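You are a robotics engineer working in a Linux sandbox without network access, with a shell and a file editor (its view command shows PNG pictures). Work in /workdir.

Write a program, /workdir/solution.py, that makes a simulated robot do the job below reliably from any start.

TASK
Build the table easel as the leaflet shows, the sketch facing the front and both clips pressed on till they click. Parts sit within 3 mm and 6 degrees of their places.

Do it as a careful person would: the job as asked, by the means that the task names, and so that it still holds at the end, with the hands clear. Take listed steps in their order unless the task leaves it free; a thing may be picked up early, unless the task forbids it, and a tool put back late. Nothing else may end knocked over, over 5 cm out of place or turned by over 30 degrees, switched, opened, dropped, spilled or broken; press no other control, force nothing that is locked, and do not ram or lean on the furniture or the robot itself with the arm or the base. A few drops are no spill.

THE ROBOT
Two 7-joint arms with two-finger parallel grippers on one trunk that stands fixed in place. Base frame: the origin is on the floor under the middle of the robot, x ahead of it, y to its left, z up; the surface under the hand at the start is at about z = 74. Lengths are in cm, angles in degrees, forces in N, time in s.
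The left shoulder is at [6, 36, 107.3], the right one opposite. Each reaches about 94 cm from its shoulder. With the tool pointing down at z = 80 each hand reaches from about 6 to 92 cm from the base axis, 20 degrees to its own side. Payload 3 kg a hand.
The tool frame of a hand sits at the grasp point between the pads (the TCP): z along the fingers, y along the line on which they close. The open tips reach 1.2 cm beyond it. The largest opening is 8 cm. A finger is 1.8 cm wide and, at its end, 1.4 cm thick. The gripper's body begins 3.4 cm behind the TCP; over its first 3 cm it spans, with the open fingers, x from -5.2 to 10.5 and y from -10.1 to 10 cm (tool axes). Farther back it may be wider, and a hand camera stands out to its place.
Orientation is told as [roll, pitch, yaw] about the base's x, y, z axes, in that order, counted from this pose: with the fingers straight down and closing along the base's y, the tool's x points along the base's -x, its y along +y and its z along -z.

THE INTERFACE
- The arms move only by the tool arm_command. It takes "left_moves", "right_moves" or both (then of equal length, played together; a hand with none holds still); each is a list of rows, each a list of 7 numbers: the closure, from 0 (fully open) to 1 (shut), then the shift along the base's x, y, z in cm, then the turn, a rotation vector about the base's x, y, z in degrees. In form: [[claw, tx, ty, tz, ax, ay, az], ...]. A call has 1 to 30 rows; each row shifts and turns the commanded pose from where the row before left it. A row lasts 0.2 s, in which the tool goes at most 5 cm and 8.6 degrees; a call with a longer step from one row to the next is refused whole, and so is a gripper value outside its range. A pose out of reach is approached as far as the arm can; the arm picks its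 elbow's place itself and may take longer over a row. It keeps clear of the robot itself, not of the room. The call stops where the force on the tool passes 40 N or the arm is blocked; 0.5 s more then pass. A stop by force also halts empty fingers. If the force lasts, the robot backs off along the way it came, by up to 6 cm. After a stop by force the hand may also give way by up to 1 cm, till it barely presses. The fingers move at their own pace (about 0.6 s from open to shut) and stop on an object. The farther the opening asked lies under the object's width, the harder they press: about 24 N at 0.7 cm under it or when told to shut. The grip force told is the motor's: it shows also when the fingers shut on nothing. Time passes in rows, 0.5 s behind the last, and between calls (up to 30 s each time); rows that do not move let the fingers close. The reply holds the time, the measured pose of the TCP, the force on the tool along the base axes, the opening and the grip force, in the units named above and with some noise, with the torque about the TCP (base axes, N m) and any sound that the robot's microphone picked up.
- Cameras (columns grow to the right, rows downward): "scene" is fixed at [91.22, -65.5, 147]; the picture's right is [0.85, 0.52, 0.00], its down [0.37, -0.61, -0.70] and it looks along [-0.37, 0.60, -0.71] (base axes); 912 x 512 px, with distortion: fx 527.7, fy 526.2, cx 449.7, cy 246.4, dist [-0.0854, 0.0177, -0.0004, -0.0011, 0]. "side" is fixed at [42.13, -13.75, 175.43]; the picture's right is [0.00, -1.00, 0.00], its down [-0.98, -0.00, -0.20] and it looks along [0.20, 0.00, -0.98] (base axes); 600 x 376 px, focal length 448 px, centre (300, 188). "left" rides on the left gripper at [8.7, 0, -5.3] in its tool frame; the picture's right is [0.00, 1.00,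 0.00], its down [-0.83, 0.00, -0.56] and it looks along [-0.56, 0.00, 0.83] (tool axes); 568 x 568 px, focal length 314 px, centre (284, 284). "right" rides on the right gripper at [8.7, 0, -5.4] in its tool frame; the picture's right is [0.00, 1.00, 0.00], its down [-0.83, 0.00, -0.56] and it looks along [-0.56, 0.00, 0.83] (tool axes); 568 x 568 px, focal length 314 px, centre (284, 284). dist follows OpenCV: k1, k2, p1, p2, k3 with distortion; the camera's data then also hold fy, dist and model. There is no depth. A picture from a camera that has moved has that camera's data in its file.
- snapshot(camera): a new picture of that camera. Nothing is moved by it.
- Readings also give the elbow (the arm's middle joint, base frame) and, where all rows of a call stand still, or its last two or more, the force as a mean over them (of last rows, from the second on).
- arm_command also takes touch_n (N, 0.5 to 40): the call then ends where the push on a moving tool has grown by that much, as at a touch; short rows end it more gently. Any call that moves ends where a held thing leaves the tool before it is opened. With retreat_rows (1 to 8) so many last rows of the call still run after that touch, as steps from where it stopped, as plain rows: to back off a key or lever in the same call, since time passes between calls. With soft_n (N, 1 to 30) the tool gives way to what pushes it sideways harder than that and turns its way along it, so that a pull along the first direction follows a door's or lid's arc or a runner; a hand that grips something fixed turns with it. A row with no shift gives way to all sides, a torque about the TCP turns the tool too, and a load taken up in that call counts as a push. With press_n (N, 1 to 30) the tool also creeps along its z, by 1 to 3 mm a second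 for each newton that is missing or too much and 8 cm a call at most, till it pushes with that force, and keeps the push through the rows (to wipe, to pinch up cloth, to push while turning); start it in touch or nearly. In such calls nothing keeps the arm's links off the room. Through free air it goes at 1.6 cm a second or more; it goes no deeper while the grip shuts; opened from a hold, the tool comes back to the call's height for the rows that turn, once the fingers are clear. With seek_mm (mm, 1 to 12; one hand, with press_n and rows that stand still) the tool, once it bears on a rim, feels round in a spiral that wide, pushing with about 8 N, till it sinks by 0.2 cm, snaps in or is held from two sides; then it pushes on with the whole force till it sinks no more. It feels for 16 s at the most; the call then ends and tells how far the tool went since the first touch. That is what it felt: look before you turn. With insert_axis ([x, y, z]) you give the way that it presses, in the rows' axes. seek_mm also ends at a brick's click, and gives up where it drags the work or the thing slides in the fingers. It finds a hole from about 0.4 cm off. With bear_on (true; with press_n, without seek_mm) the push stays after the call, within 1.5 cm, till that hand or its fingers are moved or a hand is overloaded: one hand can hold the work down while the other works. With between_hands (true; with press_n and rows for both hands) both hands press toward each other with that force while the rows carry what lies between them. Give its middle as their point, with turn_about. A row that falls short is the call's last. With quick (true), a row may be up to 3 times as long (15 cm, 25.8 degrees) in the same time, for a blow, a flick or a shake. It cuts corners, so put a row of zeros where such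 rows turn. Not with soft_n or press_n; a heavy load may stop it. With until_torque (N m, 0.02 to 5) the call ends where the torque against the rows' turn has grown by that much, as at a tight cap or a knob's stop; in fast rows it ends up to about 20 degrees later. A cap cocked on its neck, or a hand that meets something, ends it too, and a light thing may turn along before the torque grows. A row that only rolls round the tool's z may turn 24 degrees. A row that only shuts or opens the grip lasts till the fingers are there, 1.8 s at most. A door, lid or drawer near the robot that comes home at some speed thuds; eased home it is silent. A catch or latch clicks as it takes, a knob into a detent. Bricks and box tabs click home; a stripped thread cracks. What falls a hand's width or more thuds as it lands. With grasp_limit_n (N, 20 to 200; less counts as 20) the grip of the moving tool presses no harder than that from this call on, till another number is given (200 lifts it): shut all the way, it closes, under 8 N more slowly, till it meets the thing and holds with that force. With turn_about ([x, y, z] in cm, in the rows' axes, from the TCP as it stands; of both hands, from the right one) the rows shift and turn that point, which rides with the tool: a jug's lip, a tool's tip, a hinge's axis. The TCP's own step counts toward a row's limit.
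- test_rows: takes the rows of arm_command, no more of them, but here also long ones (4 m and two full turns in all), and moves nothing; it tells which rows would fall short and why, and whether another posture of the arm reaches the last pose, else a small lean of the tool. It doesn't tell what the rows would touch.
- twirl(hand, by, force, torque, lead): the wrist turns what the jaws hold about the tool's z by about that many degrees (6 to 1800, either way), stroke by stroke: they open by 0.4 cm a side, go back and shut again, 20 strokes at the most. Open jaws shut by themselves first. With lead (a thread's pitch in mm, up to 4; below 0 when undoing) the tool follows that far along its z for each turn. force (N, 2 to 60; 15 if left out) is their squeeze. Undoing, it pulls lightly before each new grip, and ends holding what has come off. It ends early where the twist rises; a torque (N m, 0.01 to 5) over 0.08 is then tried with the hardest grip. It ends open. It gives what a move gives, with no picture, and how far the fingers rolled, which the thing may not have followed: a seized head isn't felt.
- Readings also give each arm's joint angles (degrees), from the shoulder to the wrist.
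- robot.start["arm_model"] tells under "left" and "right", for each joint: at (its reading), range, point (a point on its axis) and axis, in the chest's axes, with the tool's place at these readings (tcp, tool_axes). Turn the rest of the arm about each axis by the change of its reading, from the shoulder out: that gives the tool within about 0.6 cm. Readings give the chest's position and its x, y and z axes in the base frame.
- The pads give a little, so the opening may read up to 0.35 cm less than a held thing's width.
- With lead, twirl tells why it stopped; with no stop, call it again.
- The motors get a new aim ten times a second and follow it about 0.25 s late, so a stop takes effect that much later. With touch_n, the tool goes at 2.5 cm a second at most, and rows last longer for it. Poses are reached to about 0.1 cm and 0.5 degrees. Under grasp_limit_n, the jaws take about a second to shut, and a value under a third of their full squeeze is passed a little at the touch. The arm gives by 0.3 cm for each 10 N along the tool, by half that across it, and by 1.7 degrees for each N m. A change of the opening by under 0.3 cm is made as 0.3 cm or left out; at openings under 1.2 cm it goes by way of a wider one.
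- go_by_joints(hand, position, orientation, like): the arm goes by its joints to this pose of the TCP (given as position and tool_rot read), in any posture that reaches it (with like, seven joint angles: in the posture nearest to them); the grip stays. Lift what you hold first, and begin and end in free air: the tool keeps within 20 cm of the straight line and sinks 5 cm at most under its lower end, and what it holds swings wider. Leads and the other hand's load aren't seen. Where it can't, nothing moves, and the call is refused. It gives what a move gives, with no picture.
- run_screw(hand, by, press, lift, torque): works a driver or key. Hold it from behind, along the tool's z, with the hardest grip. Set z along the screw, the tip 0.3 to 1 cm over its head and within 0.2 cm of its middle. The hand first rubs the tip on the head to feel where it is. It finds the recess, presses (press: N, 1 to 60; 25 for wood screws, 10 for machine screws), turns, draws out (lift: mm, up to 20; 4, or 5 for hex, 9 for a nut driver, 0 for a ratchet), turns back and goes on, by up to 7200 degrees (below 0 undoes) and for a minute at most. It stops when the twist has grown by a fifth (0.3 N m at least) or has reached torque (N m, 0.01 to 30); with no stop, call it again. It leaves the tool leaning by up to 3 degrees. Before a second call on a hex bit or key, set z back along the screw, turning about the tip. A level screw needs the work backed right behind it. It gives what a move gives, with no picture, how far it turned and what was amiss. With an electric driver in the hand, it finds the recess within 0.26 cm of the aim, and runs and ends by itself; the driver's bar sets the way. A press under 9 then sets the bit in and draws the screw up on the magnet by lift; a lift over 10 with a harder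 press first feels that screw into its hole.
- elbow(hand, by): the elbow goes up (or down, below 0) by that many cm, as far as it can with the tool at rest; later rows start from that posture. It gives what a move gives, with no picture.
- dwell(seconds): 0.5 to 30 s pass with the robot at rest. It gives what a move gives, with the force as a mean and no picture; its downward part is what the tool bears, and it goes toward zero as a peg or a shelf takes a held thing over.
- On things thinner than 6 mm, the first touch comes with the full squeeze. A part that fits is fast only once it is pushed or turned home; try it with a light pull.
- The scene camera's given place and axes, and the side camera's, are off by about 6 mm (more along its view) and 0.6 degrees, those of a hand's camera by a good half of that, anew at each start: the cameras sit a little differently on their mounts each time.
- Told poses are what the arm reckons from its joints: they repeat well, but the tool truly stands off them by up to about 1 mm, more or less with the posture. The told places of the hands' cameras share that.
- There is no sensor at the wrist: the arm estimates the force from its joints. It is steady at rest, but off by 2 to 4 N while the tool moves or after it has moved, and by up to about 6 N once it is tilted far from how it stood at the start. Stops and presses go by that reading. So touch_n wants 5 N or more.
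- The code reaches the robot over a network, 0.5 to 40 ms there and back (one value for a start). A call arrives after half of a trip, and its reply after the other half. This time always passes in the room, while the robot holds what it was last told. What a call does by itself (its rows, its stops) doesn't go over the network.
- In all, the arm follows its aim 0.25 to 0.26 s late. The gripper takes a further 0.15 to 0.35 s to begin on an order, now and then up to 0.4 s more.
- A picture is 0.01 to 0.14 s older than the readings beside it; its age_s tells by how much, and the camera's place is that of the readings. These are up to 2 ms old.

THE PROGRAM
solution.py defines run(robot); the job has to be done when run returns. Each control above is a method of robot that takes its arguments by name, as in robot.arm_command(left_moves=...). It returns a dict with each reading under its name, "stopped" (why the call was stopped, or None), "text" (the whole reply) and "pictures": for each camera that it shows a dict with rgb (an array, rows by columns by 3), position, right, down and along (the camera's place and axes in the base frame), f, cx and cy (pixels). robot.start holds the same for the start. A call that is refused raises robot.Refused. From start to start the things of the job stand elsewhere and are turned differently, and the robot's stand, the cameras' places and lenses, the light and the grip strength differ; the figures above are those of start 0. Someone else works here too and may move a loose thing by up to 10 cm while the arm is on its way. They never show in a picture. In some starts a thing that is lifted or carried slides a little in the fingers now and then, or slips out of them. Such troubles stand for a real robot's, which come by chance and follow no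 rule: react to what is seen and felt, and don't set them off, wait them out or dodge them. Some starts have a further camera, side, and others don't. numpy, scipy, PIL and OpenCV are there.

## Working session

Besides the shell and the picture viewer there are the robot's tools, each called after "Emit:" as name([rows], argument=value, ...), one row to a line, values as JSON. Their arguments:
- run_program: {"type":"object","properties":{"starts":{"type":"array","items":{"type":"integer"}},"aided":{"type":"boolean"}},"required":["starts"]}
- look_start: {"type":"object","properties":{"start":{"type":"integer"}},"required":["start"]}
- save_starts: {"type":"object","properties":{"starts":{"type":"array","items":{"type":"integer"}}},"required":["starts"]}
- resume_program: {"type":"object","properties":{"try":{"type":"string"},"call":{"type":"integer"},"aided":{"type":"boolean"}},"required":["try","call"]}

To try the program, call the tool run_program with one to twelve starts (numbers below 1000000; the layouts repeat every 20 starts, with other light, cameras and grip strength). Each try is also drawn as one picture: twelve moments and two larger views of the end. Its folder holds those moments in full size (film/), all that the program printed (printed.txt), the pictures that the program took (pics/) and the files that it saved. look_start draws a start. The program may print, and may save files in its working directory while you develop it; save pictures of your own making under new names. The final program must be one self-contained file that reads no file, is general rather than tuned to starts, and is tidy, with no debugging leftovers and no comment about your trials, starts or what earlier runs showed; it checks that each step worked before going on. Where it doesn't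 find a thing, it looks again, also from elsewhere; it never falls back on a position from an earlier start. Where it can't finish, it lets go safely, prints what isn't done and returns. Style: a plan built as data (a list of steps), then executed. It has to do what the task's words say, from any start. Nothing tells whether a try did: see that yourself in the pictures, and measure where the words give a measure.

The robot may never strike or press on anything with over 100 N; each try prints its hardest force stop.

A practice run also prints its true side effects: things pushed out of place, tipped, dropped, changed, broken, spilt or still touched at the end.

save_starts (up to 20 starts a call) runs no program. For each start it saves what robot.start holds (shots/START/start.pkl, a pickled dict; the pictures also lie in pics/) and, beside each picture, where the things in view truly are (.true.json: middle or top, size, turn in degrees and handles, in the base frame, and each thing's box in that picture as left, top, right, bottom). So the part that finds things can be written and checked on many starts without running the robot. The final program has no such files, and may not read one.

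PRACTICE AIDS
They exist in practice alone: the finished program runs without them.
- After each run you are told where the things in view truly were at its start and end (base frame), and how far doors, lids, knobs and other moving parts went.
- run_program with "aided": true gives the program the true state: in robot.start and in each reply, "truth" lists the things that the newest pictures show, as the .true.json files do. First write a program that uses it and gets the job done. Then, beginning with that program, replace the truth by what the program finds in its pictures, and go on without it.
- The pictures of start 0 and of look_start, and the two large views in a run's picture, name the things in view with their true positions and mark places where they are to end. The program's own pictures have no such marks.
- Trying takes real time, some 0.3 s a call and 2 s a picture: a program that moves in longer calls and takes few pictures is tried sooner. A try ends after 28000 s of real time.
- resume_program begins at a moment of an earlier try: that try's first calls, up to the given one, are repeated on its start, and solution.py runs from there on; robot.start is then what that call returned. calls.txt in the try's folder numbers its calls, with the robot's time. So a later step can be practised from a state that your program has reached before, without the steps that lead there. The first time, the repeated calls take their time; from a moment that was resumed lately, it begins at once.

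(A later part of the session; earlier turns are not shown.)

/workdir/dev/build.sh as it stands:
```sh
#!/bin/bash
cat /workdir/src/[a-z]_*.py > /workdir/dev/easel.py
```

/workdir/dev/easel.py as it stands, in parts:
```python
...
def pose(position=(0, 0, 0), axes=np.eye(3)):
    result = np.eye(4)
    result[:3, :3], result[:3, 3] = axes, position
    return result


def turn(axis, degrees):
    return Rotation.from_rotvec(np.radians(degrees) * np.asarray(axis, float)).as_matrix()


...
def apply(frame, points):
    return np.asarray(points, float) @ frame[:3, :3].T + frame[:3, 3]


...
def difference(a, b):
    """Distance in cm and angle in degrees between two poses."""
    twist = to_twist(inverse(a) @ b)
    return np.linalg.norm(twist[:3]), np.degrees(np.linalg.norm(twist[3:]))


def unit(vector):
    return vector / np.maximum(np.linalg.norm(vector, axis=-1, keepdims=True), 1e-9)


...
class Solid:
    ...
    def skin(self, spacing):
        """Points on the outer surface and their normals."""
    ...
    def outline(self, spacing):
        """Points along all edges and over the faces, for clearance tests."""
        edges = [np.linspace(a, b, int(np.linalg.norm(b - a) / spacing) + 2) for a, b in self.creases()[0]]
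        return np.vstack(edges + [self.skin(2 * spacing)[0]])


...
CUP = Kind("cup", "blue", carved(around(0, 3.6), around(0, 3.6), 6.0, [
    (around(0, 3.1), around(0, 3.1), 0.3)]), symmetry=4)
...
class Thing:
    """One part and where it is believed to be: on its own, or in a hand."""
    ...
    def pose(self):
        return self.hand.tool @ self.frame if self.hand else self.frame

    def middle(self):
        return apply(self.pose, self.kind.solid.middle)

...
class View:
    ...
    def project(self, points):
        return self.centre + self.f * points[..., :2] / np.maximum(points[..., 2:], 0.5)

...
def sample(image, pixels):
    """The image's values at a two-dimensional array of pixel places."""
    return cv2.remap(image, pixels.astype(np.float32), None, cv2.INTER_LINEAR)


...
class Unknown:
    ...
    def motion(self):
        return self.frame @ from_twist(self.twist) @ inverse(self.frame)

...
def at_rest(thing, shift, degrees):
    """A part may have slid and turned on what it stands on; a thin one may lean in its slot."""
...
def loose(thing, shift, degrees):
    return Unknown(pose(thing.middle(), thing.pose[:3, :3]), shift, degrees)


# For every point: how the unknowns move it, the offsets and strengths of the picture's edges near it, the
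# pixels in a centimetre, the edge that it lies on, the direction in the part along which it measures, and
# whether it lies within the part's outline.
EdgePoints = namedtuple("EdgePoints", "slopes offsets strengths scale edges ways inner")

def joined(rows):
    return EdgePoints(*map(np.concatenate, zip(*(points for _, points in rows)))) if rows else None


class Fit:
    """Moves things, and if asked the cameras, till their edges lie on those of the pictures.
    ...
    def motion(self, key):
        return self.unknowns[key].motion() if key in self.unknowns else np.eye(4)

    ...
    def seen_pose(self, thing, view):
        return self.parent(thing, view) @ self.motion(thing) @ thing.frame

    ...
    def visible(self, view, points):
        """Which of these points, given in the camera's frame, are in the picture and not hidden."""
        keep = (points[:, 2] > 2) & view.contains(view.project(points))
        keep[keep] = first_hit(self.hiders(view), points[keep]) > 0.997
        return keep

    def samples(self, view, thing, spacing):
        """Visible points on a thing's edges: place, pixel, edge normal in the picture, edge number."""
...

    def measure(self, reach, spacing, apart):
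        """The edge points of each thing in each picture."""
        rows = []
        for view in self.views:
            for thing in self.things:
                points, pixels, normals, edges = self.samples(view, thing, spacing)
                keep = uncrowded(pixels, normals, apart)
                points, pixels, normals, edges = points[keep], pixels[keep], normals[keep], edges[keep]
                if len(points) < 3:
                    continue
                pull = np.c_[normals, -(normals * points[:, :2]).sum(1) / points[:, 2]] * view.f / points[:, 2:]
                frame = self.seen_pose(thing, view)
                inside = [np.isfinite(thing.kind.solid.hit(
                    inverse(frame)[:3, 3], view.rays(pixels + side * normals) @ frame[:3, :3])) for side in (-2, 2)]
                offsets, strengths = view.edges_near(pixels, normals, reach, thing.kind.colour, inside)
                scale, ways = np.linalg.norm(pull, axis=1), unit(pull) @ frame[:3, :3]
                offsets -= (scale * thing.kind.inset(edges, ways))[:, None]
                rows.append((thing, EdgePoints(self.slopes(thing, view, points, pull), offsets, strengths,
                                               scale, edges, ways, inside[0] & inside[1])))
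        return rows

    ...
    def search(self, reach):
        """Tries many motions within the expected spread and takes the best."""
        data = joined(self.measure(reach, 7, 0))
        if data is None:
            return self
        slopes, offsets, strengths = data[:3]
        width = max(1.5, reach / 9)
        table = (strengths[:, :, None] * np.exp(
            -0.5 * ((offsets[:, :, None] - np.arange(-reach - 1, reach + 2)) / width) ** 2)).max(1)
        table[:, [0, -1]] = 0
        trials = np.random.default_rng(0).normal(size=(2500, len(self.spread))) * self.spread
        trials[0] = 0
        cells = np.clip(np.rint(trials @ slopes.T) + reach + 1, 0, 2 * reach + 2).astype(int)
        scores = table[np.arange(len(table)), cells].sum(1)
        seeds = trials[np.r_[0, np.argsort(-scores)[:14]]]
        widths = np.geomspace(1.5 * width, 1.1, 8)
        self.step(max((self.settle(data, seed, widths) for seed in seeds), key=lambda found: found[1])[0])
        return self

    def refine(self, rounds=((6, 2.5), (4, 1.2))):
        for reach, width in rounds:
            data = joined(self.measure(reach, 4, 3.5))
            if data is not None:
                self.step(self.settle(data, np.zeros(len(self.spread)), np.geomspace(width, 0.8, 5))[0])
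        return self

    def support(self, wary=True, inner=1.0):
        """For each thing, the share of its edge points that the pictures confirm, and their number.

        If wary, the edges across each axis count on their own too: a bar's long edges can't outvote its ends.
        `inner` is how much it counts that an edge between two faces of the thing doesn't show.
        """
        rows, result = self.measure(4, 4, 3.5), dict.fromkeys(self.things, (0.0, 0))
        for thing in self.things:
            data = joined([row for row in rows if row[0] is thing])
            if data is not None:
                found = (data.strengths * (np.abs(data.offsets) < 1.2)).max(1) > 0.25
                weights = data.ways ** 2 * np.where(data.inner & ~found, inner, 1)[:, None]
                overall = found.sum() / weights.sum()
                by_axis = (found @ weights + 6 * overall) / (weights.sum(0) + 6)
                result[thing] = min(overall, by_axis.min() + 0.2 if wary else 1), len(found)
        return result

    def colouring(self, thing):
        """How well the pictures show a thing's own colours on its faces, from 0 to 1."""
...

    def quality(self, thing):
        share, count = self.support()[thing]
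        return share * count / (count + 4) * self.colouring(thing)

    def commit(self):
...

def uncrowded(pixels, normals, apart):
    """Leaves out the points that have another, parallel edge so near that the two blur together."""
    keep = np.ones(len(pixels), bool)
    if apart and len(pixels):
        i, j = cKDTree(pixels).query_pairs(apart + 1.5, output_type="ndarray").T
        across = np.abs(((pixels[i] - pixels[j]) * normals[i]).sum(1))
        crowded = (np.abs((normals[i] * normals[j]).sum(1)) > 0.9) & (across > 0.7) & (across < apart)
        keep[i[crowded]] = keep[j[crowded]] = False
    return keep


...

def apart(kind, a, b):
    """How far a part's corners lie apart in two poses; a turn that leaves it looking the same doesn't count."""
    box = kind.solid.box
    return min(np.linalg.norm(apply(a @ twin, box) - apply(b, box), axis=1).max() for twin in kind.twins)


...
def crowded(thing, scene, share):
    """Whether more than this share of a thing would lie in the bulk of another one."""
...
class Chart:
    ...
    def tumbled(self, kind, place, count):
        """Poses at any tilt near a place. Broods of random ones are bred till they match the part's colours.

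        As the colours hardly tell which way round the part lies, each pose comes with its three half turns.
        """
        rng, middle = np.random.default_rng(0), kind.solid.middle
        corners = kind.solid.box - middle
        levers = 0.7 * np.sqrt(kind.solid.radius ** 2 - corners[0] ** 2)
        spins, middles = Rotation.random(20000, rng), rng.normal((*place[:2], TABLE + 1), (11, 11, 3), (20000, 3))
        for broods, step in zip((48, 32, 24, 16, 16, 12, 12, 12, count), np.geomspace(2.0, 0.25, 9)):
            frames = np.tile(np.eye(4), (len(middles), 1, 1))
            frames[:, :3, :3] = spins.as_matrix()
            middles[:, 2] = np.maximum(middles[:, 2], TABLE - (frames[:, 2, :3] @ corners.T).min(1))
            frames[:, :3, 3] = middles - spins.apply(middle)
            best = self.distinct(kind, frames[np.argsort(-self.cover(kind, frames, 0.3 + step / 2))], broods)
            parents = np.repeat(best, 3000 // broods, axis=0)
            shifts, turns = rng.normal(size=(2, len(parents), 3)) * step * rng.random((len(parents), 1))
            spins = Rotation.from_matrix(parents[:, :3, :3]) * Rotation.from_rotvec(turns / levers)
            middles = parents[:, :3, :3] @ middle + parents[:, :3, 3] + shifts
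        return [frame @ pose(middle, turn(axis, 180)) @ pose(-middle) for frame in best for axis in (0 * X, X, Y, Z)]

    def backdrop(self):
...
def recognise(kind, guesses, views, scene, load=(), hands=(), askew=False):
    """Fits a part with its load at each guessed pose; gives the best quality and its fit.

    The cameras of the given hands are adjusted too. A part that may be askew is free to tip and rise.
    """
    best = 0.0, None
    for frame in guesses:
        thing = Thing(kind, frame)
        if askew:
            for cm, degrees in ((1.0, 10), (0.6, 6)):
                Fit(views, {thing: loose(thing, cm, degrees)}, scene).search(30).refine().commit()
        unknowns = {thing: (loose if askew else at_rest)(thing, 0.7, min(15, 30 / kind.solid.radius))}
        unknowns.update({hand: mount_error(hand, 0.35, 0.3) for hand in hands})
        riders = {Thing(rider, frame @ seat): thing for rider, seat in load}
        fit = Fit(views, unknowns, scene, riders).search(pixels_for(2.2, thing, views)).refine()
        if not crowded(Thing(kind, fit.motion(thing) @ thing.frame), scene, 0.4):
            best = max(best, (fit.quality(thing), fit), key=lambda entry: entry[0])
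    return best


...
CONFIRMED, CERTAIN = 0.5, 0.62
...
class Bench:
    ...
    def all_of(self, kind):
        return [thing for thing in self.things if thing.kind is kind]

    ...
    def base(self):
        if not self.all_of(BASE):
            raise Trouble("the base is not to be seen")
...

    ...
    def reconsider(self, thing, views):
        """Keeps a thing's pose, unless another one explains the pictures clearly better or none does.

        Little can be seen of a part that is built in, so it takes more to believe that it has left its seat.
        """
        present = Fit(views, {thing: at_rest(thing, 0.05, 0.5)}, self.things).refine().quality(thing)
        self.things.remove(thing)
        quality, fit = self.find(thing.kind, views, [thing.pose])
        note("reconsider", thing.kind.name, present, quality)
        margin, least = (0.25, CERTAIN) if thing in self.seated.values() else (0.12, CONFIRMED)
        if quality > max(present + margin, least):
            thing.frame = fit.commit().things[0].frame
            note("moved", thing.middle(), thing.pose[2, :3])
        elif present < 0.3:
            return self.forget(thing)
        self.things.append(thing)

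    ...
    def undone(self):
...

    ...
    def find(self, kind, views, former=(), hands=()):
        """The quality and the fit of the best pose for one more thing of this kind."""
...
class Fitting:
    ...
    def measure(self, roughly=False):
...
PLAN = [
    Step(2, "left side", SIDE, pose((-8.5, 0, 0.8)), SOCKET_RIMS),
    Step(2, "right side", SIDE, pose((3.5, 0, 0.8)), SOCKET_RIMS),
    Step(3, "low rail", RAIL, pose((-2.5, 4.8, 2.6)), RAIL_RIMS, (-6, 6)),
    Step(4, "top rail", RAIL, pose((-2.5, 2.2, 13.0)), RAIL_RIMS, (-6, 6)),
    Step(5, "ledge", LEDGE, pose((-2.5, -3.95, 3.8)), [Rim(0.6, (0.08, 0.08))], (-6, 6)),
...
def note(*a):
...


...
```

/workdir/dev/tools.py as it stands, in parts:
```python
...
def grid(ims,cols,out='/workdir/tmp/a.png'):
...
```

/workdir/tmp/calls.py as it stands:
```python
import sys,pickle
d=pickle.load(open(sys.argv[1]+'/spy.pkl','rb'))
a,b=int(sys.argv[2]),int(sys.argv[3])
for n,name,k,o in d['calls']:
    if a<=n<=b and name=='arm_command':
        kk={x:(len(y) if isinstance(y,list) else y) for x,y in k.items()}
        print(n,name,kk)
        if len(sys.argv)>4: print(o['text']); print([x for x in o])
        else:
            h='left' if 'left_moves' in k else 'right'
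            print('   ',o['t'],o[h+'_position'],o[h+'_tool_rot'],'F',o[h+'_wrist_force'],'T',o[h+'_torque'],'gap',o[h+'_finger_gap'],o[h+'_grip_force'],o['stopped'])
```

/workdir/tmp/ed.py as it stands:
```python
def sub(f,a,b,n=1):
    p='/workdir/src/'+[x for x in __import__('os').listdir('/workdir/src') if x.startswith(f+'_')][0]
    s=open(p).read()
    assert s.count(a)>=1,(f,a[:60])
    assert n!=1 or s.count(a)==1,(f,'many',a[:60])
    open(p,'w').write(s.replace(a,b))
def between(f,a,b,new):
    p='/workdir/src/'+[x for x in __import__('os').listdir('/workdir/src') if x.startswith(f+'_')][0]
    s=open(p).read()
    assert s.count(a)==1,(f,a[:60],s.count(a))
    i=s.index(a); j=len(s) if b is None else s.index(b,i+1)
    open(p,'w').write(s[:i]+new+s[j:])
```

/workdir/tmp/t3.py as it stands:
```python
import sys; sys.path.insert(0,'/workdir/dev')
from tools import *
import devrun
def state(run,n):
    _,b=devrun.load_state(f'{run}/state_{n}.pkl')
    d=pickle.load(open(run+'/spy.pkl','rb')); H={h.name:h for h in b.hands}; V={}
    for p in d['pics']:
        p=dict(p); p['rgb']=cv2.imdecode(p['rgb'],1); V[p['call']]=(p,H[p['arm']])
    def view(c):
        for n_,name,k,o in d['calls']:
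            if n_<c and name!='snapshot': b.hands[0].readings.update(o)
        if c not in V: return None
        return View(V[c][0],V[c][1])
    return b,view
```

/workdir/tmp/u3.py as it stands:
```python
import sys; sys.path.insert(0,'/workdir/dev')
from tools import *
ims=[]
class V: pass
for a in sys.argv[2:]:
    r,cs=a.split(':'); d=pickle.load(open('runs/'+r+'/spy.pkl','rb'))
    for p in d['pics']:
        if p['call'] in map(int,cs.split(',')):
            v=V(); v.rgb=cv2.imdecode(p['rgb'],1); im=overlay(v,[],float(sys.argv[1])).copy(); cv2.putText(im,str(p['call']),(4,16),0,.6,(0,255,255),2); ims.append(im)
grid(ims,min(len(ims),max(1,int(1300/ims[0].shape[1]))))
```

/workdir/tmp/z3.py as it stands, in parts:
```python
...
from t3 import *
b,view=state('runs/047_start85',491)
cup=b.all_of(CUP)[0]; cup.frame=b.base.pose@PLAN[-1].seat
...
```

View /workdir/tmp/a.png

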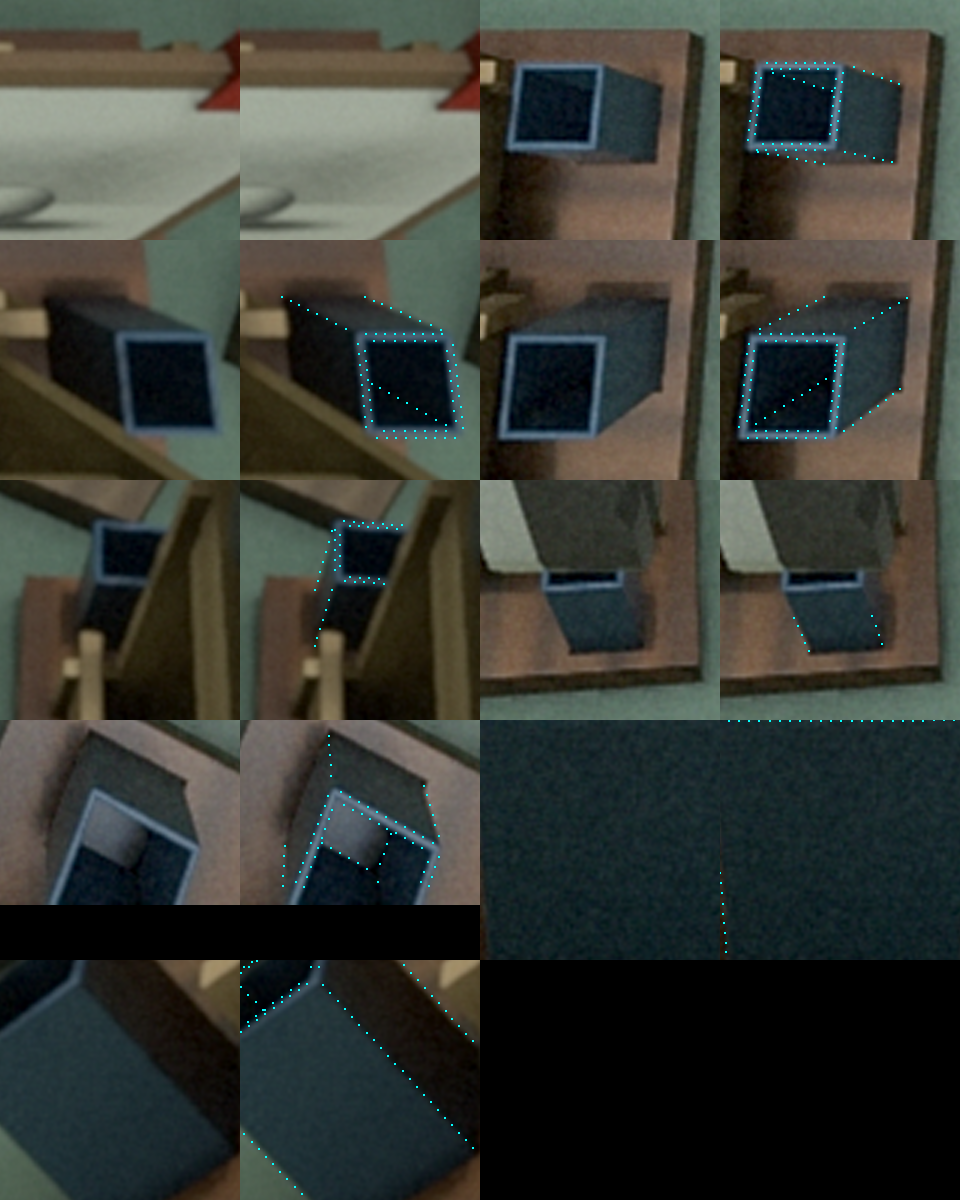

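```bash
cd /workdir; grep -h "found cup" runs/03[3-9]_*/log.txt runs/04*/log.txt | awk '{print $5}' | sort -n | head -8 | tr '\n' ' '; echo; for f in runs/03[3-9]_*/log.txt runs/04*/log.txt; do grep "measure.* cu " $f | tail -1 | grep -o "cu [0-9.]*"; done | sort | head -12 | tr '\n' ' '; echo; grep -E "doubt|reconsider|moved" runs/03[4-9]_*/log.txt runs/04*/log.txt | sed 's/runs.//; s/.log.txt//' | cut -c1-100 | awk '{printf "%s | ", $0; if (NR%2==0) print ""}' | head -70
```

```text
0.5 0.65 0.67 0.7 0.7 0.7 0.7 0.71 
cu 0.34 cu 0.56 cu 0.60 cu 0.62 cu 0.63 cu 0.64 cu 0.66 cu 0.67 cu 0.67 cu 0.68 cu 0.69 cu 0.69 
034_start20:53 108s reconsider side 0.89 0.89 | 034_start20:290 419s reconsider ledge 0 0.85 | 
034_start20:290 419s moved [42.31 -16.12 75.18] [0 0 1] | 034_start22:272 368s reconsider board 0.76 0.76 | 
034_start22:306 426s reconsider board 0.77 0.77 | 034_start22:340 484s reconsider board 0.77 0.78 | 
034_start22:374 542s reconsider board 0.76 0.76 | 034_start22:408 601s reconsider board 0.77 0.77 | 
034_start22:442 657s reconsider board 0.76 0.76 | 034_start22:476 719s reconsider board 0.78 0.78 | 
034_start22:510 778s reconsider board 0.77 0.77 | 034_start22:544 838s reconsider board 0.7 0.7 | 
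034_start22:578 896s reconsider board 0.78 0.78 | 034_start22:612 956s reconsider board 0.75 0.75 | 
034_start22:646 1015s reconsider board 0.75 0.75 | 034_start25:290 430s reconsider ledge 0.83 0.83 | 
034_start28:225 332s reconsider ledge 0.1 0.83 | 034_start28:225 332s moved [48.79 -4.41 75.19] [0 0 1] | 
034_start31:306 424s reconsider clip 0.87 0.87 | 036_start35:476 649s doubt ledge 0.55 285 | 
036_start35:476 649s reconsider ledge 0.5 0.66 | 036_start35:476 649s moved [66.27 1.14 78.25] [0.02 -1 0.07] | 
036_start40:478 618s reconsider cup 0 0.77 | 036_start40:478 618s moved [49.34 -24.39 77.02] [0 0 1] | 
036_start43:225 368s doubt rack 0.25 1373 | 036_start43:225 368s reconsider rack 0.18 0.8 | 
036_start43:225 368s moved [69.25 25.01 74.85] [0 0 1] | 037_start44:422 562s reconsider cup 0 0.84 | 
037_start44:422 562s moved [71.97 12.79 77.04] [0 0 1] | 037_start45:429 594s doubt cup 0.56 117 | 
037_start45:429 594s reconsider cup 0.37 0.59 | 037_start50:258 366s reconsider ledge 0 0.84 | 
037_start50:258 366s moved [27.56 10.78 75.2] [0 0 1] | 037_start53:408 573s reconsider clip 0.88 0.89 | 
037_start53:408 573s doubt holder 0.39 1622 | 037_start53:408 573s reconsider holder 0.31 0.83 | 
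037_start53:408 573s moved [56.93 -37.08 76.06] [0 0 1] | 037_start53:408 573s doubt clip 0.14 133 | 
037_start53:408 573s reconsider clip 0.07 0.88 | 037_start53:408 573s moved [56.47 -42.15 77.94] [0 -0.01 1] | 
037_start53:544 763s reconsider cup 0 0.84 | 037_start53:544 763s moved [39.69 -50.11 77.06] [0 0 1] | 
037_start54:508 658s reconsider cup 0 0.86 | 037_start54:508 658s moved [35.73 -26.94 77.03] [0 0 1] | 
037_start55:461 644s doubt ledge 0.59 309 | 037_start55:461 644s reconsider ledge 0.55 0.75 | 
038_start57:491 643s doubt rail 0.57 42 | 038_start57:491 643s reconsider rail 0.5 0.52 | 
038_start59:276 363s reconsider ledge 0 0.62 | 038_start59:276 363s moved [38.05 -26.57 75.18] [0 0 1] | 
038_start59:634 888s doubt ledge 0.53 389 | 038_start59:634 888s reconsider ledge 0.44 0.58 | 
038_start59:634 888s doubt cup 0.38 90 | 038_start59:634 888s reconsider cup 0.31 0.71 | 
038_start59:634 888s moved [49.58 -10 77.75] [-0.01 0.01 -1] | 038_start59:710 1036s doubt ledge 0.53 388 | 
038_start59:710 1036s reconsider ledge 0.43 0.56 | 038_start60:248 336s reconsider ledge 0.82 0.83 | 
038_start67:545 729s doubt board 0.59 635 | 038_start67:545 729s reconsider board 0.46 0.87 | 
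038_start67:545 729s moved [46.61 6.89 86.72] [0 -0.34 0.94] | 042_start68:258 346s reconsider ledge 0.02 0.79 | 
042_start68:258 346s moved [49.29 -4.15 75.2] [0 0 1] | 042_start77:437 537s reconsider cup 0 0.74 | 
042_start77:437 537s moved [44.29 2.39 77.02] [0 0 1] | 043_start78:363 493s doubt holder 0.06 1482 | 
043_start78:363 493s reconsider holder 0.01 0.51 | 043_start78:363 493s moved [76.69 -14.42 76] [0.01 0 1] | 
043_start78:363 493s doubt clip 0.01 142 | 043_start78:363 493s reconsider clip 0 0.72 | 
043_start78:363 493s moved [73.65 -18.59 77.94] [0.01 0 1] | 043_start78:363 493s doubt clip 0 121 | 
043_start78:363 493s reconsider clip 0 0.71 | 043_start78:363 493s moved [73.28 -10.6 77.82] [0.01 -0.01 1] | 
044_start78:338 479s moved 2.39 [66.21 -38.38 94.31] {'centre': [59.5, -34.0, 85.3], 'yaw': 158.0, ' | 047_start85:461 598s doubt cup 0.38 110 | 
047_start85:461 598s reconsider cup 0.24 0.49 | 047_start85:938 1438s doubt side 0.55 22 | 
047_start85:938 1438s reconsider side 0.33 0.62 | 047_start85:938 1438s moved [43.22 16.33 81.57] [0.08 0 1] | 
047_start85:983 1506s reconsider cup 0.66 0.66 | 047_start85:983 1506s doubt side 0.24 310 | 
047_start85:983 1506s reconsider side 0.16 0.62 | 047_start85:983 1506s moved [43.35 16.23 82.28] [0 0 1] | 
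047_start90:310 425s reconsider ledge 0 0.84 | 047_start90:310 425s moved [28.04 0.72 75.16] [0 0 1] | 
```

```bash
cd /workdir; awk '$1>=276 && $1<=345' runs/047_start90/log.txt | grep -v -E "measure|seeking|seated" | cut -c1-170;  python3 tmp/calls.py runs/047_start90 310 325 | cut -c1-170
```

```text
276 369s released 0.93 [0.02 -0.03 0.01 -0.3 0.04 -0.18]
276 369s ==== ledge
276 369s way ledge set down left [0 0 1.5] 2.9 0 [75.6 39.6 74] None
281 386s relocate ledge 0.24 0.06 370 [-0.11 -1.15 0.01] [0 -0.01 -2.52]
281 386s PRINT Looking again, because the part is not where it was.
281 386s TROUBLE the part is not where it was
310 425s reconsider ledge 0 0.84
310 425s moved [28.04 0.72 75.16] [0 0 1]
310 425s ==== ledge
310 425s way ledge put in right [-8.8 0 1.8] 2.9 22.58 [53.78 9.23 77.84] None
315 442s relocate ledge 0.99 0.97 230 [0.07 0.04 -0.02] [0 -0.01 -0.14]
318 445s relocate ledge 0.98 0.83 255 [-0.06 0.01 0] [-0.01 -0.02 0.17]
320 448s gripped 2.86 38.6 [-1 -2.2 2.3]
324 452s heard thud, thud
312 arm_command {'left_moves': 13}
    436.3 [35.92, 56.03, 113.01] [0.0, 0.0, 0.0] F [-1.3, -3.1, -1.3] T [0.26, -0.36, 0.03] gap 4.45 0.1 None
314 arm_command {'right_moves': 25}
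    441.9 [27.66, 11.74, 81.42] [0.0, 22.5, 91.9] F [-2.2, -2.7, 2.1] T [0.37, -0.18, 0.13] gap 4.45 0.1 None
316 arm_command {'right_moves': 2}
    442.9 [27.83, 10.79, 79.06] [0.0, 22.5, 91.8] F [-2.0, -3.5, 3.5] T [0.46, -0.24, 0.16] gap 4.45 0.1 None
317 arm_command {'right_moves': 9, 'touch_n': 8}
    445.2 [27.8, 9.44, 75.91] [0.0, 22.4, 91.8] F [-0.7, -3.3, 2.4] T [0.45, -0.03, 0.22] gap 4.45 0.0 None
319 arm_command {'right_moves': 2}
    446.2 [27.8, 9.44, 75.92] [0.0, 22.4, 91.8] F [-0.6, -3.3, 2.4] T [0.44, -0.02, 0.21] gap 4.45 0.2 None
320 arm_command {'right_moves': 1}
    447.8 [27.84, 9.49, 75.9] [0.0, 22.5, 91.8] F [-1.0, -2.2, 2.3] T [0.34, -0.06, 0.17] gap 2.86 38.6 None
321 arm_command {'right_moves': 4}
    449.1 [27.82, 9.51, 77.86] [0.0, 22.4, 91.8] F [-1.7, -3.1, -0.9] T [0.39, -0.14, 0.04] gap 2.86 38.7 None
322 arm_command {'right_moves': 1}
    449.8 [27.81, 9.45, 79.33] [0.1, 22.4, 91.9] F [-0.1, -2.9, -1.8] T [0.33, -0.08, -0.03] gap 2.86 38.5 None
324 arm_command {'right_moves': 30}
    451.6 [21.53, 3.24, 91.15] [-0.9, 24.1, 92.4] F [-3.3, -3.2, 1.4] T [0.53, -0.36, 0.21] gap 0.0 23.5 stopped in row 4 (right hand): the held thing left the tool; the 
325 arm_command {'left_moves': 2}
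    452.5 [35.93, 55.97, 112.99] [-0.1, -0.1, 0.0] F [-1.9, -1.0, 1.0] T [0.13, -0.18, 0.02] gap 4.45 0.0 None
```

```bash
cd /workdir; nproc; cat > tmp/z4.py <<'E'
import sys,glob,re; sys.path.insert(0,'/workdir/tmp')
from t3 import *
from multiprocessing import Pool
def support2(self,thing,tol,inner=1.0,w=0.5):
    rows=[r for r in self.measure(4,4,0) if r[0] is thing]
    crowd=[]
    for view in self.views:
        points,pixels,normals,edges=self.samples(view,thing,4)
        if len(points)>=3: crowd.append(~uncrowded(pixels,normals,3.5))
    data=joined(rows)
    if data is None: return 0,0
    crowd=np.concatenate(crowd)
    found=(data.strengths*(np.abs(data.offsets)<np.where(crowd,tol,1.2)[:,None])).max(1)>0.25
    weights=data.ways**2*(np.where(data.inner&~found,inner,1)*np.where(crowd,w,1))[:,None]
    overall=found@weights.sum(1)/weights.sum()
    by=(found@weights+6*overall)/(weights.sum(0)+6)
    return min(overall,by.min()+.2),len(found)
def job(a):
    run,final=a
    st=sorted(int(re.findall(r'state_(\d+)',f)[0]) for f in glob.glob(run+'/state_*'))
    b,view=state(run,st[-1] if final else st[0])
    d=pickle.load(open(run+'/spy.pkl','rb')); calls=[p['call'] for p in d['pics']]
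    if final:
        if len(b.undone())!=1: return []
        b.all_of(CUP)[0].frame=b.base.pose@PLAN[-1].seat; b.all_of(CUP)[0].hand=None
        cs=[c for c in calls if c<=461][-8:] if '85' in run else calls[-8:]
    else: cs=[c for c in calls if c>3][:8]
    views=[view(c) for c in cs]; out=[]
    for t in list(b.things):
        if t.kind in(BASE,RACK,HOLDER): continue
        others=[o for o in b.things if o is not t]; m=t.kind.solid.middle; res=[]
        for ax in (0*X,X,Y,Z):
            fr=t.pose@pose(m,turn(ax,180))@pose(-m)
            if ax.any() and any(difference(t.pose@tw_,fr)[1]<5 for tw_ in t.kind.twins): continue
            h=Thing(t.kind,fr); f=Fit(views,{h:loose(h,.15,1)},others).refine(); c=f.colouring(h)
            s,n=f.support()[h]; s2,n2=support2(f,h,1.8); s3,n3=support2(f,h,1.8,.5,1)
            res.append((s*n/(n+4)*c,s2*n2/(n2+4)*c,s3*n3/(n3+4)*c))
        res=np.array(res); out.append((t.kind.name,final,run,res[0],res[0]-res[1:].max(0)))
    return out
if __name__=='__main__':
    runs=sorted(glob.glob('runs/047_*')+glob.glob('runs/042_*'))
    with Pool(4) as p: R=sum(p.map(job,[(r,f) for r in runs for f in (0,1)]),[])
    for k in ('side','rail','ledge','board','clip','cup'):
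        for f in (0,1):
            q=np.array([r[3] for r in R if r[0]==k and r[1]==f]); m=np.array([r[4] for r in R if r[0]==k and r[1]==f])
            print(k,f,len(q),'q min',q.min(0).round(2),'med',np.median(q,0).round(2),'| margin min',m.min(0).round(2),'med',np.median(m,0).round(2))
E
OMP_NUM_THREADS=1 timeout 550 python3 tmp/z4.py
```

```text
2
side 0 48 q min [0.74 0.74 0.76] med [0.86 0.86 0.87] | margin min [0.53 0.49 0.42] med [0.62 0.61 0.59]
side 1 42 q min [0.59 0.59 0.62] med [0.72 0.72 0.75] | margin min [0.48 0.48 0.47] med [0.61 0.61 0.61]
rail 0 48 q min [0.71 0.72 0.74] med [0.89 0.88 0.88] | margin min [0.13 0.22 0.13] med [0.29 0.32 0.24]
rail 1 42 q min [0.43 0.43 0.46] med [0.8  0.8  0.81] | margin min [-0.02 -0.03 -0.04] med [0.12 0.13 0.08]
ledge 0 24 q min [0.6  0.6  0.62] med [0.78 0.77 0.79] | margin min [0.06 0.16 0.07] med [0.15 0.24 0.15]
ledge 1 21 q min [0.55 0.71 0.74] med [0.76 0.79 0.84] | margin min [-0.06  0.14  0.11] med [0.15 0.22 0.17]
board 0 24 q min [0.69 0.68 0.71] med [0.78 0.79 0.85] | margin min [0.04 0.05 0.04] med [0.16 0.16 0.12]
board 1 21 q min [0.7  0.69 0.74] med [0.84 0.83 0.85] | margin min [0.03 0.03 0.02] med [0.15 0.15 0.12]
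clip 0 48 q min [0.77 0.75 0.72] med [0.86 0.85 0.85] | margin min [0.09 0.15 0.1 ] med [0.18 0.23 0.15]
clip 1 42 q min [0.64 0.66 0.68] med [0.83 0.82 0.83] | margin min [0. 0. 0.] med [0.21 0.21 0.16]
cup 0 24 q min [0.7  0.67 0.69] med [0.77 0.74 0.75] | margin min [-0.01 -0.01 -0.  ] med [0.08 0.06 0.05]
cup 1 21 q min [0. 0. 0.] med [0.59 0.68 0.7 ] | margin min [-0.14 -0.05 -0.02] med [-0.05  0.02  0.03]
```

```bash
cd /workdir; grep -h "found cup\|moved" runs/0[34]*/log.txt | grep -v "0 0 1\]" | grep -v "01 0 1\]\|01 1\]" | cut -c1-90 | head -30; python3 - <<'E'
import sys; sys.path.insert(0,'tmp')
from ed import *
sub('d','''# For every point: how the unknowns move it, the offsets and strengths of the picture's edges near it, the
# pixels in a centimetre, the edge that it lies on, the direction in the part along which it measures, and
# whether it lies within the part's outline.
EdgePoints = namedtuple("EdgePoints", "slopes offsets strengths scale edges ways inner")''',
'''# For every point: how the unknowns move it, the offsets and strengths of the picture's edges near it, the
# pixels in a centimetre, the edge that it lies on, the direction in the part along which it measures,
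# whether it lies within the part's outline, and whether it blurs together with another edge.
EdgePoints = namedtuple("EdgePoints", "slopes offsets strengths scale edges ways inner blurred")''')
sub('d','''    def measure(self, reach, spacing, apart):''','''    def measure(self, reach, spacing, only_sharp=False):''')
sub('d','''                keep = uncrowded(pixels, normals, apart)
''','''                blurred = too_near(pixels, normals)
                keep = ~(blurred & only_sharp)
''')
sub('d','''scale, edges, ways, inside[0] & inside[1])))''','''scale, edges, ways, inside[0] & inside[1], blurred[keep])))''')
sub('d','self.measure(reach, 7, 0)','self.measure(reach, 7)')
sub('d','self.measure(reach, 4, 3.5)','self.measure(reach, 4, only_sharp=True)')
sub('d','self.measure(4, 4, 3.5)','self.measure(4, 4)')
sub('d','''                found = (data.strengths * (np.abs(data.offsets) < 1.2)).max(1) > 0.25
                weights = data.ways ** 2 * np.where(data.inner & ~found, inner, 1)[:, None]
                overall = found.sum() / weights.sum()
''','''                near = np.abs(data.offsets) < np.where(data.blurred, 1.8, 1.2)[:, None]
                found = (data.strengths * near).max(1) > 0.25
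                weights = data.ways ** 2 * (np.where(data.inner & ~found, inner, 1) / (1 + data.blurred))[:, None]
                overall = found @ weights.sum(1) / weights.sum()
''')
sub('d','''by_axis.min() + 0.2 if wary else 1), len(found)''','''by_axis.min() + 0.2 if wary else 1), (1 - data.blurred / 2).sum()''')
between('d','def uncrowded(',None,'''def too_near(pixels, normals, apart=3.5):
    """Which points have another, parallel edge so near that the two blur together."""
    blurred = np.zeros(len(pixels), bool)
    if len(pixels):
        i, j = cKDTree(pixels).query_pairs(apart + 1.5, output_type="ndarray").T
        across = np.abs(((pixels[i] - pixels[j]) * normals[i]).sum(1))
        pairs = (np.abs((normals[i] * normals[j]).sum(1)) > 0.9) & (across > 0.7) & (across < apart)
        blurred[i[pairs]] = blurred[j[pairs]] = True
    return blurred
''')
sub('d','''    def quality(self, thing):''','''    def hollowness(self, cup):
        """How much darker than its walls a cup's mouth looks, less the same for its bottom.

        Their edges hardly tell the two ends apart.
        """
        walls, total = CUP.skin[np.abs(CUP.skin[:, :2]).max(1) > 1.79], 0.0
        for view, (height, outward) in itertools.product(self.views, ((6.02, 1), (-0.02, -1))):
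            frame = self.seen_pose(cup, view)
            end = np.array(list(itertools.product((-0.8, 0, 0.8), (-0.8, 0, 0.8), [height])))
            seen = [points[self.visible(view, points)] for points in (apply(frame, walls), apply(frame, end))]
            if min(map(len, seen)) > 3 and -outward * frame[:3, 2] @ unit(frame[:3, 3]) > 0.25:
                outside, inside = (sample(view.shades, view.project(points)[None])[0, :, 2].mean() for points in seen)
                total += outward * (outside - inside)
        return total

    def quality(self, thing):''')
E
grep -n "uncrowded\|\.measure(" src/*.py | grep -v "self.measure()" ; dev/build.sh
cat > tmp/z5.py <<'E'
import sys,glob,re; sys.path.insert(0,'/workdir/tmp')
from t3 import *
for run in sorted(glob.glob('runs/047_*')+glob.glob('runs/042_*')+glob.glob('runs/038_start59')):
  st=sorted(int(re.findall(r'state_(\d+)',f)[0]) for f in glob.glob(run+'/state_*'))
  d=pickle.load(open(run+'/spy.pkl','rb')); calls=[p['call'] for p in d['pics']]; out=[]
  for final in (0,1):
    b,view=state(run,st[-1] if final else st[0]); cup=b.all_of(CUP)[0]
    if final:
        if len(b.undone())!=1: continue
        cup.frame=b.base.pose@PLAN[-1].seat; cup.hand=None
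        cs=[c for c in calls if c<=461][-8:] if '85' in run else calls[-8:]
    else: cs=[c for c in calls if c>3][:8]
    out.append(' '.join('%.2f'%Fit([view(c)],{},b.things).hollowness(cup) for c in cs).replace('0.00','.'))
  print(run[5:],' | '.join(out))
b,view=state('runs/047_start85',544); cup=b.all_of(CUP)[0]
for c in (552,555,560,561,562,563): 
    v=view(c)
    if v: print(c,v.hand.name,Fit([v],{},b.things).hollowness(cup),(Fit([v],{},b.things).seen_pose(cup,v)[:3,2]@unit(Fit([v],{},b.things).seen_pose(cup,v)[:3,3])).round(2))
E
python3 tmp/z5.py
```

```text
152 257s moved [68.42 22.41 76.31] [-1 0 -0.01]
476 649s moved [66.27 1.14 78.25] [0.02 -1 0.07]
562 742s found cup 0.95 [71.09 2.91 75.89] [0.01 1 0]
591 814s found cup 0.94 [60.66 -47.31 75.74] [0.01 1 0]
444 562s found cup 0.94 [55.06 -20.37 75.87] [0 1 0]
20 23s found cup 0.65 [29.51 -5.26 77] [0 -0.01 -1]
634 888s moved [49.58 -10 77.75] [-0.01 0.01 -1]
480 619s found cup 0.95 [65.53 18.09 75.79] [0 1 0]
545 729s moved [46.61 6.89 86.72] [0 -0.34 0.94]
338 479s moved 2.39 [66.21 -38.38 94.31] {'centre': [59.5, -34.0, 85.3], 'yaw': 158.0, 'ti
491 678s found cup 0.5 [46.6 -1.64 77.65] [0.04 0 -1]
938 1438s moved [43.22 16.33 81.57] [0.08 0 1]
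src/d_fit.py:191:        data = joined(self.measure(reach, 7))
src/d_fit.py:210:            data = joined(self.measure(reach, 4, only_sharp=True))
src/d_fit.py:221:        rows, result = self.measure(4, 4), dict.fromkeys(self.things, (0.0, 0))
src/j_work.py:362:        self.measure(roughly=True)
src/j_work.py:367:        self.measure(roughly=True)
038_start59 -0.90 -1.17 . . -1.01 -1.10 . . | . 0.66 . 0.91 0.51 1.15 . 0.23
042_start68 . 0.78 . 0.24 . 0.38 . 1.07 | . . 0.56 . 0.88 . 0.46 .
042_start69 . 0.91 . . . 1.12 . 1.10 | 0.58 . 0.56 0.67 0.61 0.81 . -0.02
042_start70 . 0.73 . . . 1.21 . 1.03 | -0.01 . 0.62 . 1.00 1.20 0.26 .
042_start71 . 0.56 . 0.11 . 0.14 . 0.65 | . 0.60 . 0.40 . 1.09 . -0.38
042_start72 . . 0.92 0.81 0.92 0.78 0.88 0.81 | . 0.71 . 1.07 . 0.91 . -0.04
042_start73 . 0.59 . 1.17 . 1.05 . 1.07 | 0.92 0.84 1.03 . 0.97 . 0.40 .
042_start74 . 1.04 . 0.98 0.93 1.08 . 0.94 | 0.65 . 1.10 0.67 0.97 . 0.51 .
042_start75 . 0.73 . 0.84 0.87 1.23 . 0.74 | 0.72 . 0.45 . 0.85 0.94 -0.14 .
042_start76 0.97 0.95 . 1.18 1.13 1.07 . -.
042_start77 1.09 1.00 1.17 1.02 1.24 1.25 . 0.39 | . . . 0.46 . 0.93 . 0.35
042_start78 . 0.08 . 0.90 . 0.83 . 1.34 | 0.93 0.88 0.77 0.79 0.79 0.95 . 0.29
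042_start79 1.07 1.11 . . 0.78 1.13 . . | . 0.51 . 0.78 0.56 0.88 . 0.17
047_start82 . . . 0.66 0.84 0.67 . 0.82 | . . . 0.84 . . . 0.57
047_start83 . . . . . . . . | . -0.32 . 0.26 . 0.08 . -0.07
047_start84 . 0.09 0.79 0.84 0.76 0.75 0.72 0.75 | . . 0.39 . 0.74 0.70 -0.29 .
047_start85 . 0.75 . . . 0.84 . 1.06
047_start86 0.77 . 0.52 . 0.90 0.77 0.54 . | . 0.73 0.80 0.80 . 0.87 . 0.64
047_start87 . 0.89 . . . 1.27 . 1.15 | 0.41 0.41 1.02 0.78 0.78 0.84 0.29 .
047_start88 . 0.89 . 0.29 . 0.38 . 1.04 | . . 0.59 . 0.94 . 0.49 .
047_start89 . 0.67 . . . 1.22 . 1.21 | 0.57 0.54 0.53 0.60 0.53 0.73 . 0.04
047_start90 . 0.71 . . . 1.20 . 1.01
047_start91 . 0.53 . 0.12 . 0.10 . 0.68 | . 0.65 . 0.31 . 1.11 . -0.56
047_start92 . . 0.97 0.80 0.93 0.72 0.89 0.89 | . 0.74 . 1.16 . 0.89 . 0.13
047_start93 . 0.69 . 1.30 . 1.06 . 1.18 | 0.96 0.86 1.03 . 0.83 . 0.40 .
552 left 1.2619476 -0.98
555 left 0.0 -0.99
562 right 0.0 0.0
563 left 0.0 0.03
```

```bash
cd /workdir; python3 - <<'E'
import sys; sys.path.insert(0,'tmp')
from ed import *
between('d','    def hollowness(self, cup):','    def quality(self, thing):','''    def open_above(self, cup):
        """Whether a standing cup's top looks darker than its walls. Edges hardly tell its mouth from its bottom."""
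        walls, darker = CUP.skin[np.abs(CUP.skin[:, :2]).max(1) > 1.79], 0.0
        top = np.array(list(itertools.product((-0.8, 0, 0.8), (-0.8, 0, 0.8), [3 + 3.02 * np.sign(cup.pose[2, 2])])))
        for view in self.views:
            frame = self.seen_pose(cup, view)
            seen = [points[self.visible(view, points)] for points in (apply(frame, walls), apply(frame, top))]
            if min(map(len, seen)) > 3 and abs(frame[:3, 2] @ unit(frame[:3, 3])) < 0.94:
                wall, end = (sample(view.shades, view.project(points)[None])[0, :, 2].mean() for points in seen)
                darker += wall - end
                note("open above", wall - end)
        return darker >= 0

''')
E
dev/build.sh
cat > tmp/z5.py <<'E'
import sys,glob,re; sys.path.insert(0,'/workdir/tmp')
from t3 import *
vals=[]
easel.note=lambda *a: vals.append('%.2f'%a[1])
for run in sorted(glob.glob('runs/047_*')+glob.glob('runs/038_start59')):
  st=sorted(int(re.findall(r'state_(\d+)',f)[0]) for f in glob.glob(run+'/state_*'))
  d=pickle.load(open(run+'/spy.pkl','rb')); calls=[p['call'] for p in d['pics']]; out=[]
  for final in (0,1,2):
    b,view=state(run,st[-1] if final else st[0]); cup=b.all_of(CUP)[0]
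    if final==1:
        if len(b.undone())!=1: continue
        cup.frame=b.base.pose@PLAN[-1].seat; cup.hand=None
        cs=[c for c in calls if c<=461][-8:] if '85' in run else [c for c in calls if c<=634][-8:] if '59' in run else calls[-8:]
    elif final==2: cs=[c for c in calls if c>st[-1]][:1]
    else: cs=[c for c in calls if c>3][:8]
    vals.clear(); Fit([view(c) for c in cs],{},b.things).open_above(cup)
    out.append(' '.join(vals))
  print(run[5:],' | '.join(out))
E
python3 tmp/z5.py
```

```text
038_start59 0.90 1.17 1.01 1.10 | -0.70 -0.74 -0.60 -0.58 | 0.07
047_start82 0.66 0.84 0.67 0.82 | 0.84 0.57 | 0.52
047_start83  | -0.32 0.26 0.08 -0.07 | 
047_start84 0.09 0.79 0.84 0.76 0.75 0.72 0.75 | 0.74 0.70 | 0.69
047_start85 0.84 1.06 | 
047_start86 0.77 0.90 0.77 | 0.73 0.80 0.80 0.87 0.64 | 0.70
047_start87 0.89 1.27 1.15 | 0.41 0.41 1.02 0.78 0.78 0.84 | 0.38
047_start88 0.89 1.04 | 0.94 0.49 | 0.13
047_start89 1.22 1.21 | 0.57 0.54 0.53 0.53 0.73 | 0.61
047_start90 1.20 1.01 | 
047_start91 0.53 | 0.65 1.11 | 0.65
047_start92 0.97 0.80 0.93 0.72 0.89 0.89 | 0.74 1.16 0.89 | 0.75
047_start93 1.30 1.06 1.18 | 0.96 0.86 1.03 0.83 | 0.74
```

```bash
cd /workdir; python3 - <<'E'
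import sys; sys.path.insert(0,'tmp')
from ed import *
sub('d','''                note("open above", wall - end)
''','')
sub('e','''        if not crowded(Thing(kind, fit.motion(thing) @ thing.frame), scene, 0.4):
''','''        if kind is CUP and frame[2, 2] * (1 if fit.open_above(thing) else -1) < -0.9:
            thing.frame = half_turned(kind, thing.frame, X)
        if not crowded(Thing(kind, fit.motion(thing) @ thing.frame), scene, 0.4):
''')
sub('e','''        return [frame @ pose(middle, turn(axis, 180)) @ pose(-middle) for frame in best for axis in (0 * X, X, Y, Z)]
''','''        return [half_turned(kind, frame, axis) for frame in best for axis in (0 * X, X, Y, Z)]
''')
sub('e','''def apart(kind, a, b):''','''def half_turned(kind, frame, axis):
    return frame @ pose(kind.solid.middle, turn(axis, 180)) @ pose(-kind.solid.middle)


def apart(kind, a, b):''')
sub('i','''        margin, least = (0.25, CERTAIN) if thing in self.seated.values() else (0.12, CONFIRMED)
        if quality > max(present + margin, least):''','''        margin, least, gone = (0.25, CERTAIN, 0.2) if thing in self.seated.values() else (0.12, CONFIRMED, 0.3)
        if quality > max(present + margin, least):''')
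sub('i','elif present < 0.3:','elif present < gone:')
E
dev/build.sh
cat > tmp/z6.py <<'E'
import sys,glob,re; sys.path.insert(0,'/workdir/tmp')
from t3 import *
b,view=state('runs/047_start85',491)
cup=b.all_of(CUP)[0]; cup.frame=b.base.pose@PLAN[-1].seat
views=[view(c) for c in (448,449,452,453,456,457,460,461)]
f=Fit(views,{cup:at_rest(cup,.05,.5)},b.things).refine(); print(f.support()[cup],f.quality(cup))
b.things.remove(cup); q,f=b.find(CUP,views); print(q,f.commit().things[0].pose[2])
b,view=state('runs/038_start59',20); views=[view(c) for c in (7,8,11,12,15,16,19,20)]
b.things.remove(b.all_of(CUP)[0]); q,f=b.find(CUP,views); print(q,f.commit().things[0].pose[2])
for run in sorted(glob.glob('runs/047_*')):
    b,view=state(run,20); print(run,b.bare.min(0).round(),b.bare.max(0).round(),round(b.wall), [t.middle()[:2].round() for t in b.things if t.middle()[0]<b.bare[:,0].min()+12])
b,view=state('runs/047_start90',310)
E
python3 tmp/z6.py; python3 tmp/u3.py 0.55 047_start90:7,8,15,16,19,20
```

```text
(np.float64(0.6905263157894737), np.float64(237.5)) 0.4380858650765026
0.4928811573108323 [-0.00036954  0.0000453  -0.99999993 79.98501639]
0.6898371282988531 [-0.00032679  0.00027584  0.99999991 74.11586861]
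runs/047_start82 [ 33. -70.] [112.  58.] 110 [array([43.,  9.])]
runs/047_start83 [ 44. -69.] [113.  36.] 113 [array([54., 21.]), array([51., 16.])]
runs/047_start84 [ 30. -70.] [98. 47.] 99 [array([39., 28.])]
runs/047_start85 [ 24. -70.] [94. 42.] 94 [array([31.,  8.]), array([29., 29.]), array([ 31., -14.])]
runs/047_start86 [ 34. -70.] [103.  47.] 104 [array([40.,  1.]), array([37., 33.])]
runs/047_start87 [ 24. -70.] [94. 42.] 94 [array([29.,  5.]), array([28., 25.]), array([ 29., -13.])]
runs/047_start88 [ 44. -67.] [113.  42.] 113 [array([47., -9.]), array([54., 33.])]
runs/047_start89 [ 29. -70.] [99. 32.] 99 [array([34.,  3.]), array([ 34., -12.])]
runs/047_start90 [ 24. -70.] [94. 46.] 94 [array([32.,  2.]), array([29., 22.]), array([ 33., -11.])]
runs/047_start91 [ 20. -70.] [113.  41.] 113 []
runs/047_start92 [ 34. -69.] [104.  42.] 104 [array([41., 11.])]
runs/047_start93 [ 29. -70.] [98. 28.] 99 [array([ 37., -17.]), array([36., 17.]), array([ 40., -41.])]
```

View /workdir/tmp/a.png

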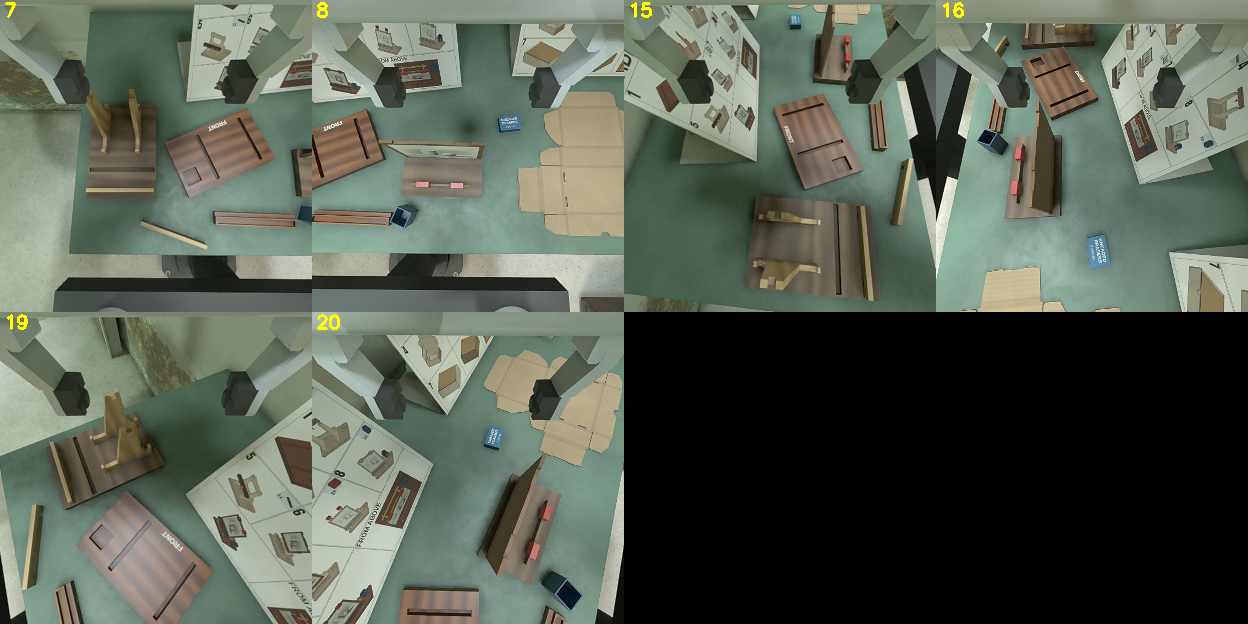

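```bash
cd /workdir; cat > tmp/z6.py <<'E'
import sys,glob,re; sys.path.insert(0,'/workdir/tmp')
from t3 import *
b,view=state('runs/047_start85',491)
views=[view(c) for c in (448,449,452,453,456,457,460,461)]
cup=b.all_of(CUP)[0]; b.things.remove(cup); q,f=b.find(CUP,views); t=f.commit().things[0]; print(t.middle())
print([Fit([v],{},b.things+[t]).open_above(t) for v in views])
t.frame=b.base.pose@PLAN[-1].seat
print([Fit([v],{},b.things+[t]).open_above(t) for v in views])
ims=[]
for run in sorted(glob.glob('runs/047_*')+glob.glob('runs/042_*')):
    b,view=state(run,20); im=np.zeros((250,335,3),np.uint8)
    ij=((b.bare-(18,-70))/.4).round().astype(int); im[ij[:,0],ij[:,1]]=200
    for t in b.things:
        ij=((apply(t.pose,t.kind.outline)[:,:2]-(18,-70))/.4).round().astype(int); im[ij[:,0],ij[:,1]]=(0,0,255)
    im=cv2.resize(im[::-1,::-1],None,fx=.62,fy=.62).copy(); cv2.putText(im,run[-2:],(2,12),0,.5,(0,255,255),1); ims.append(im)
grid(ims,6)
E
python3 tmp/z6.py
```

```text
[ 56.85751803 -41.06376941  76.9850166 ]
[True, np.False_, True, np.False_, True, True, True, np.False_]
[True, np.True_, np.True_, np.True_, np.True_, True, True, True]
```

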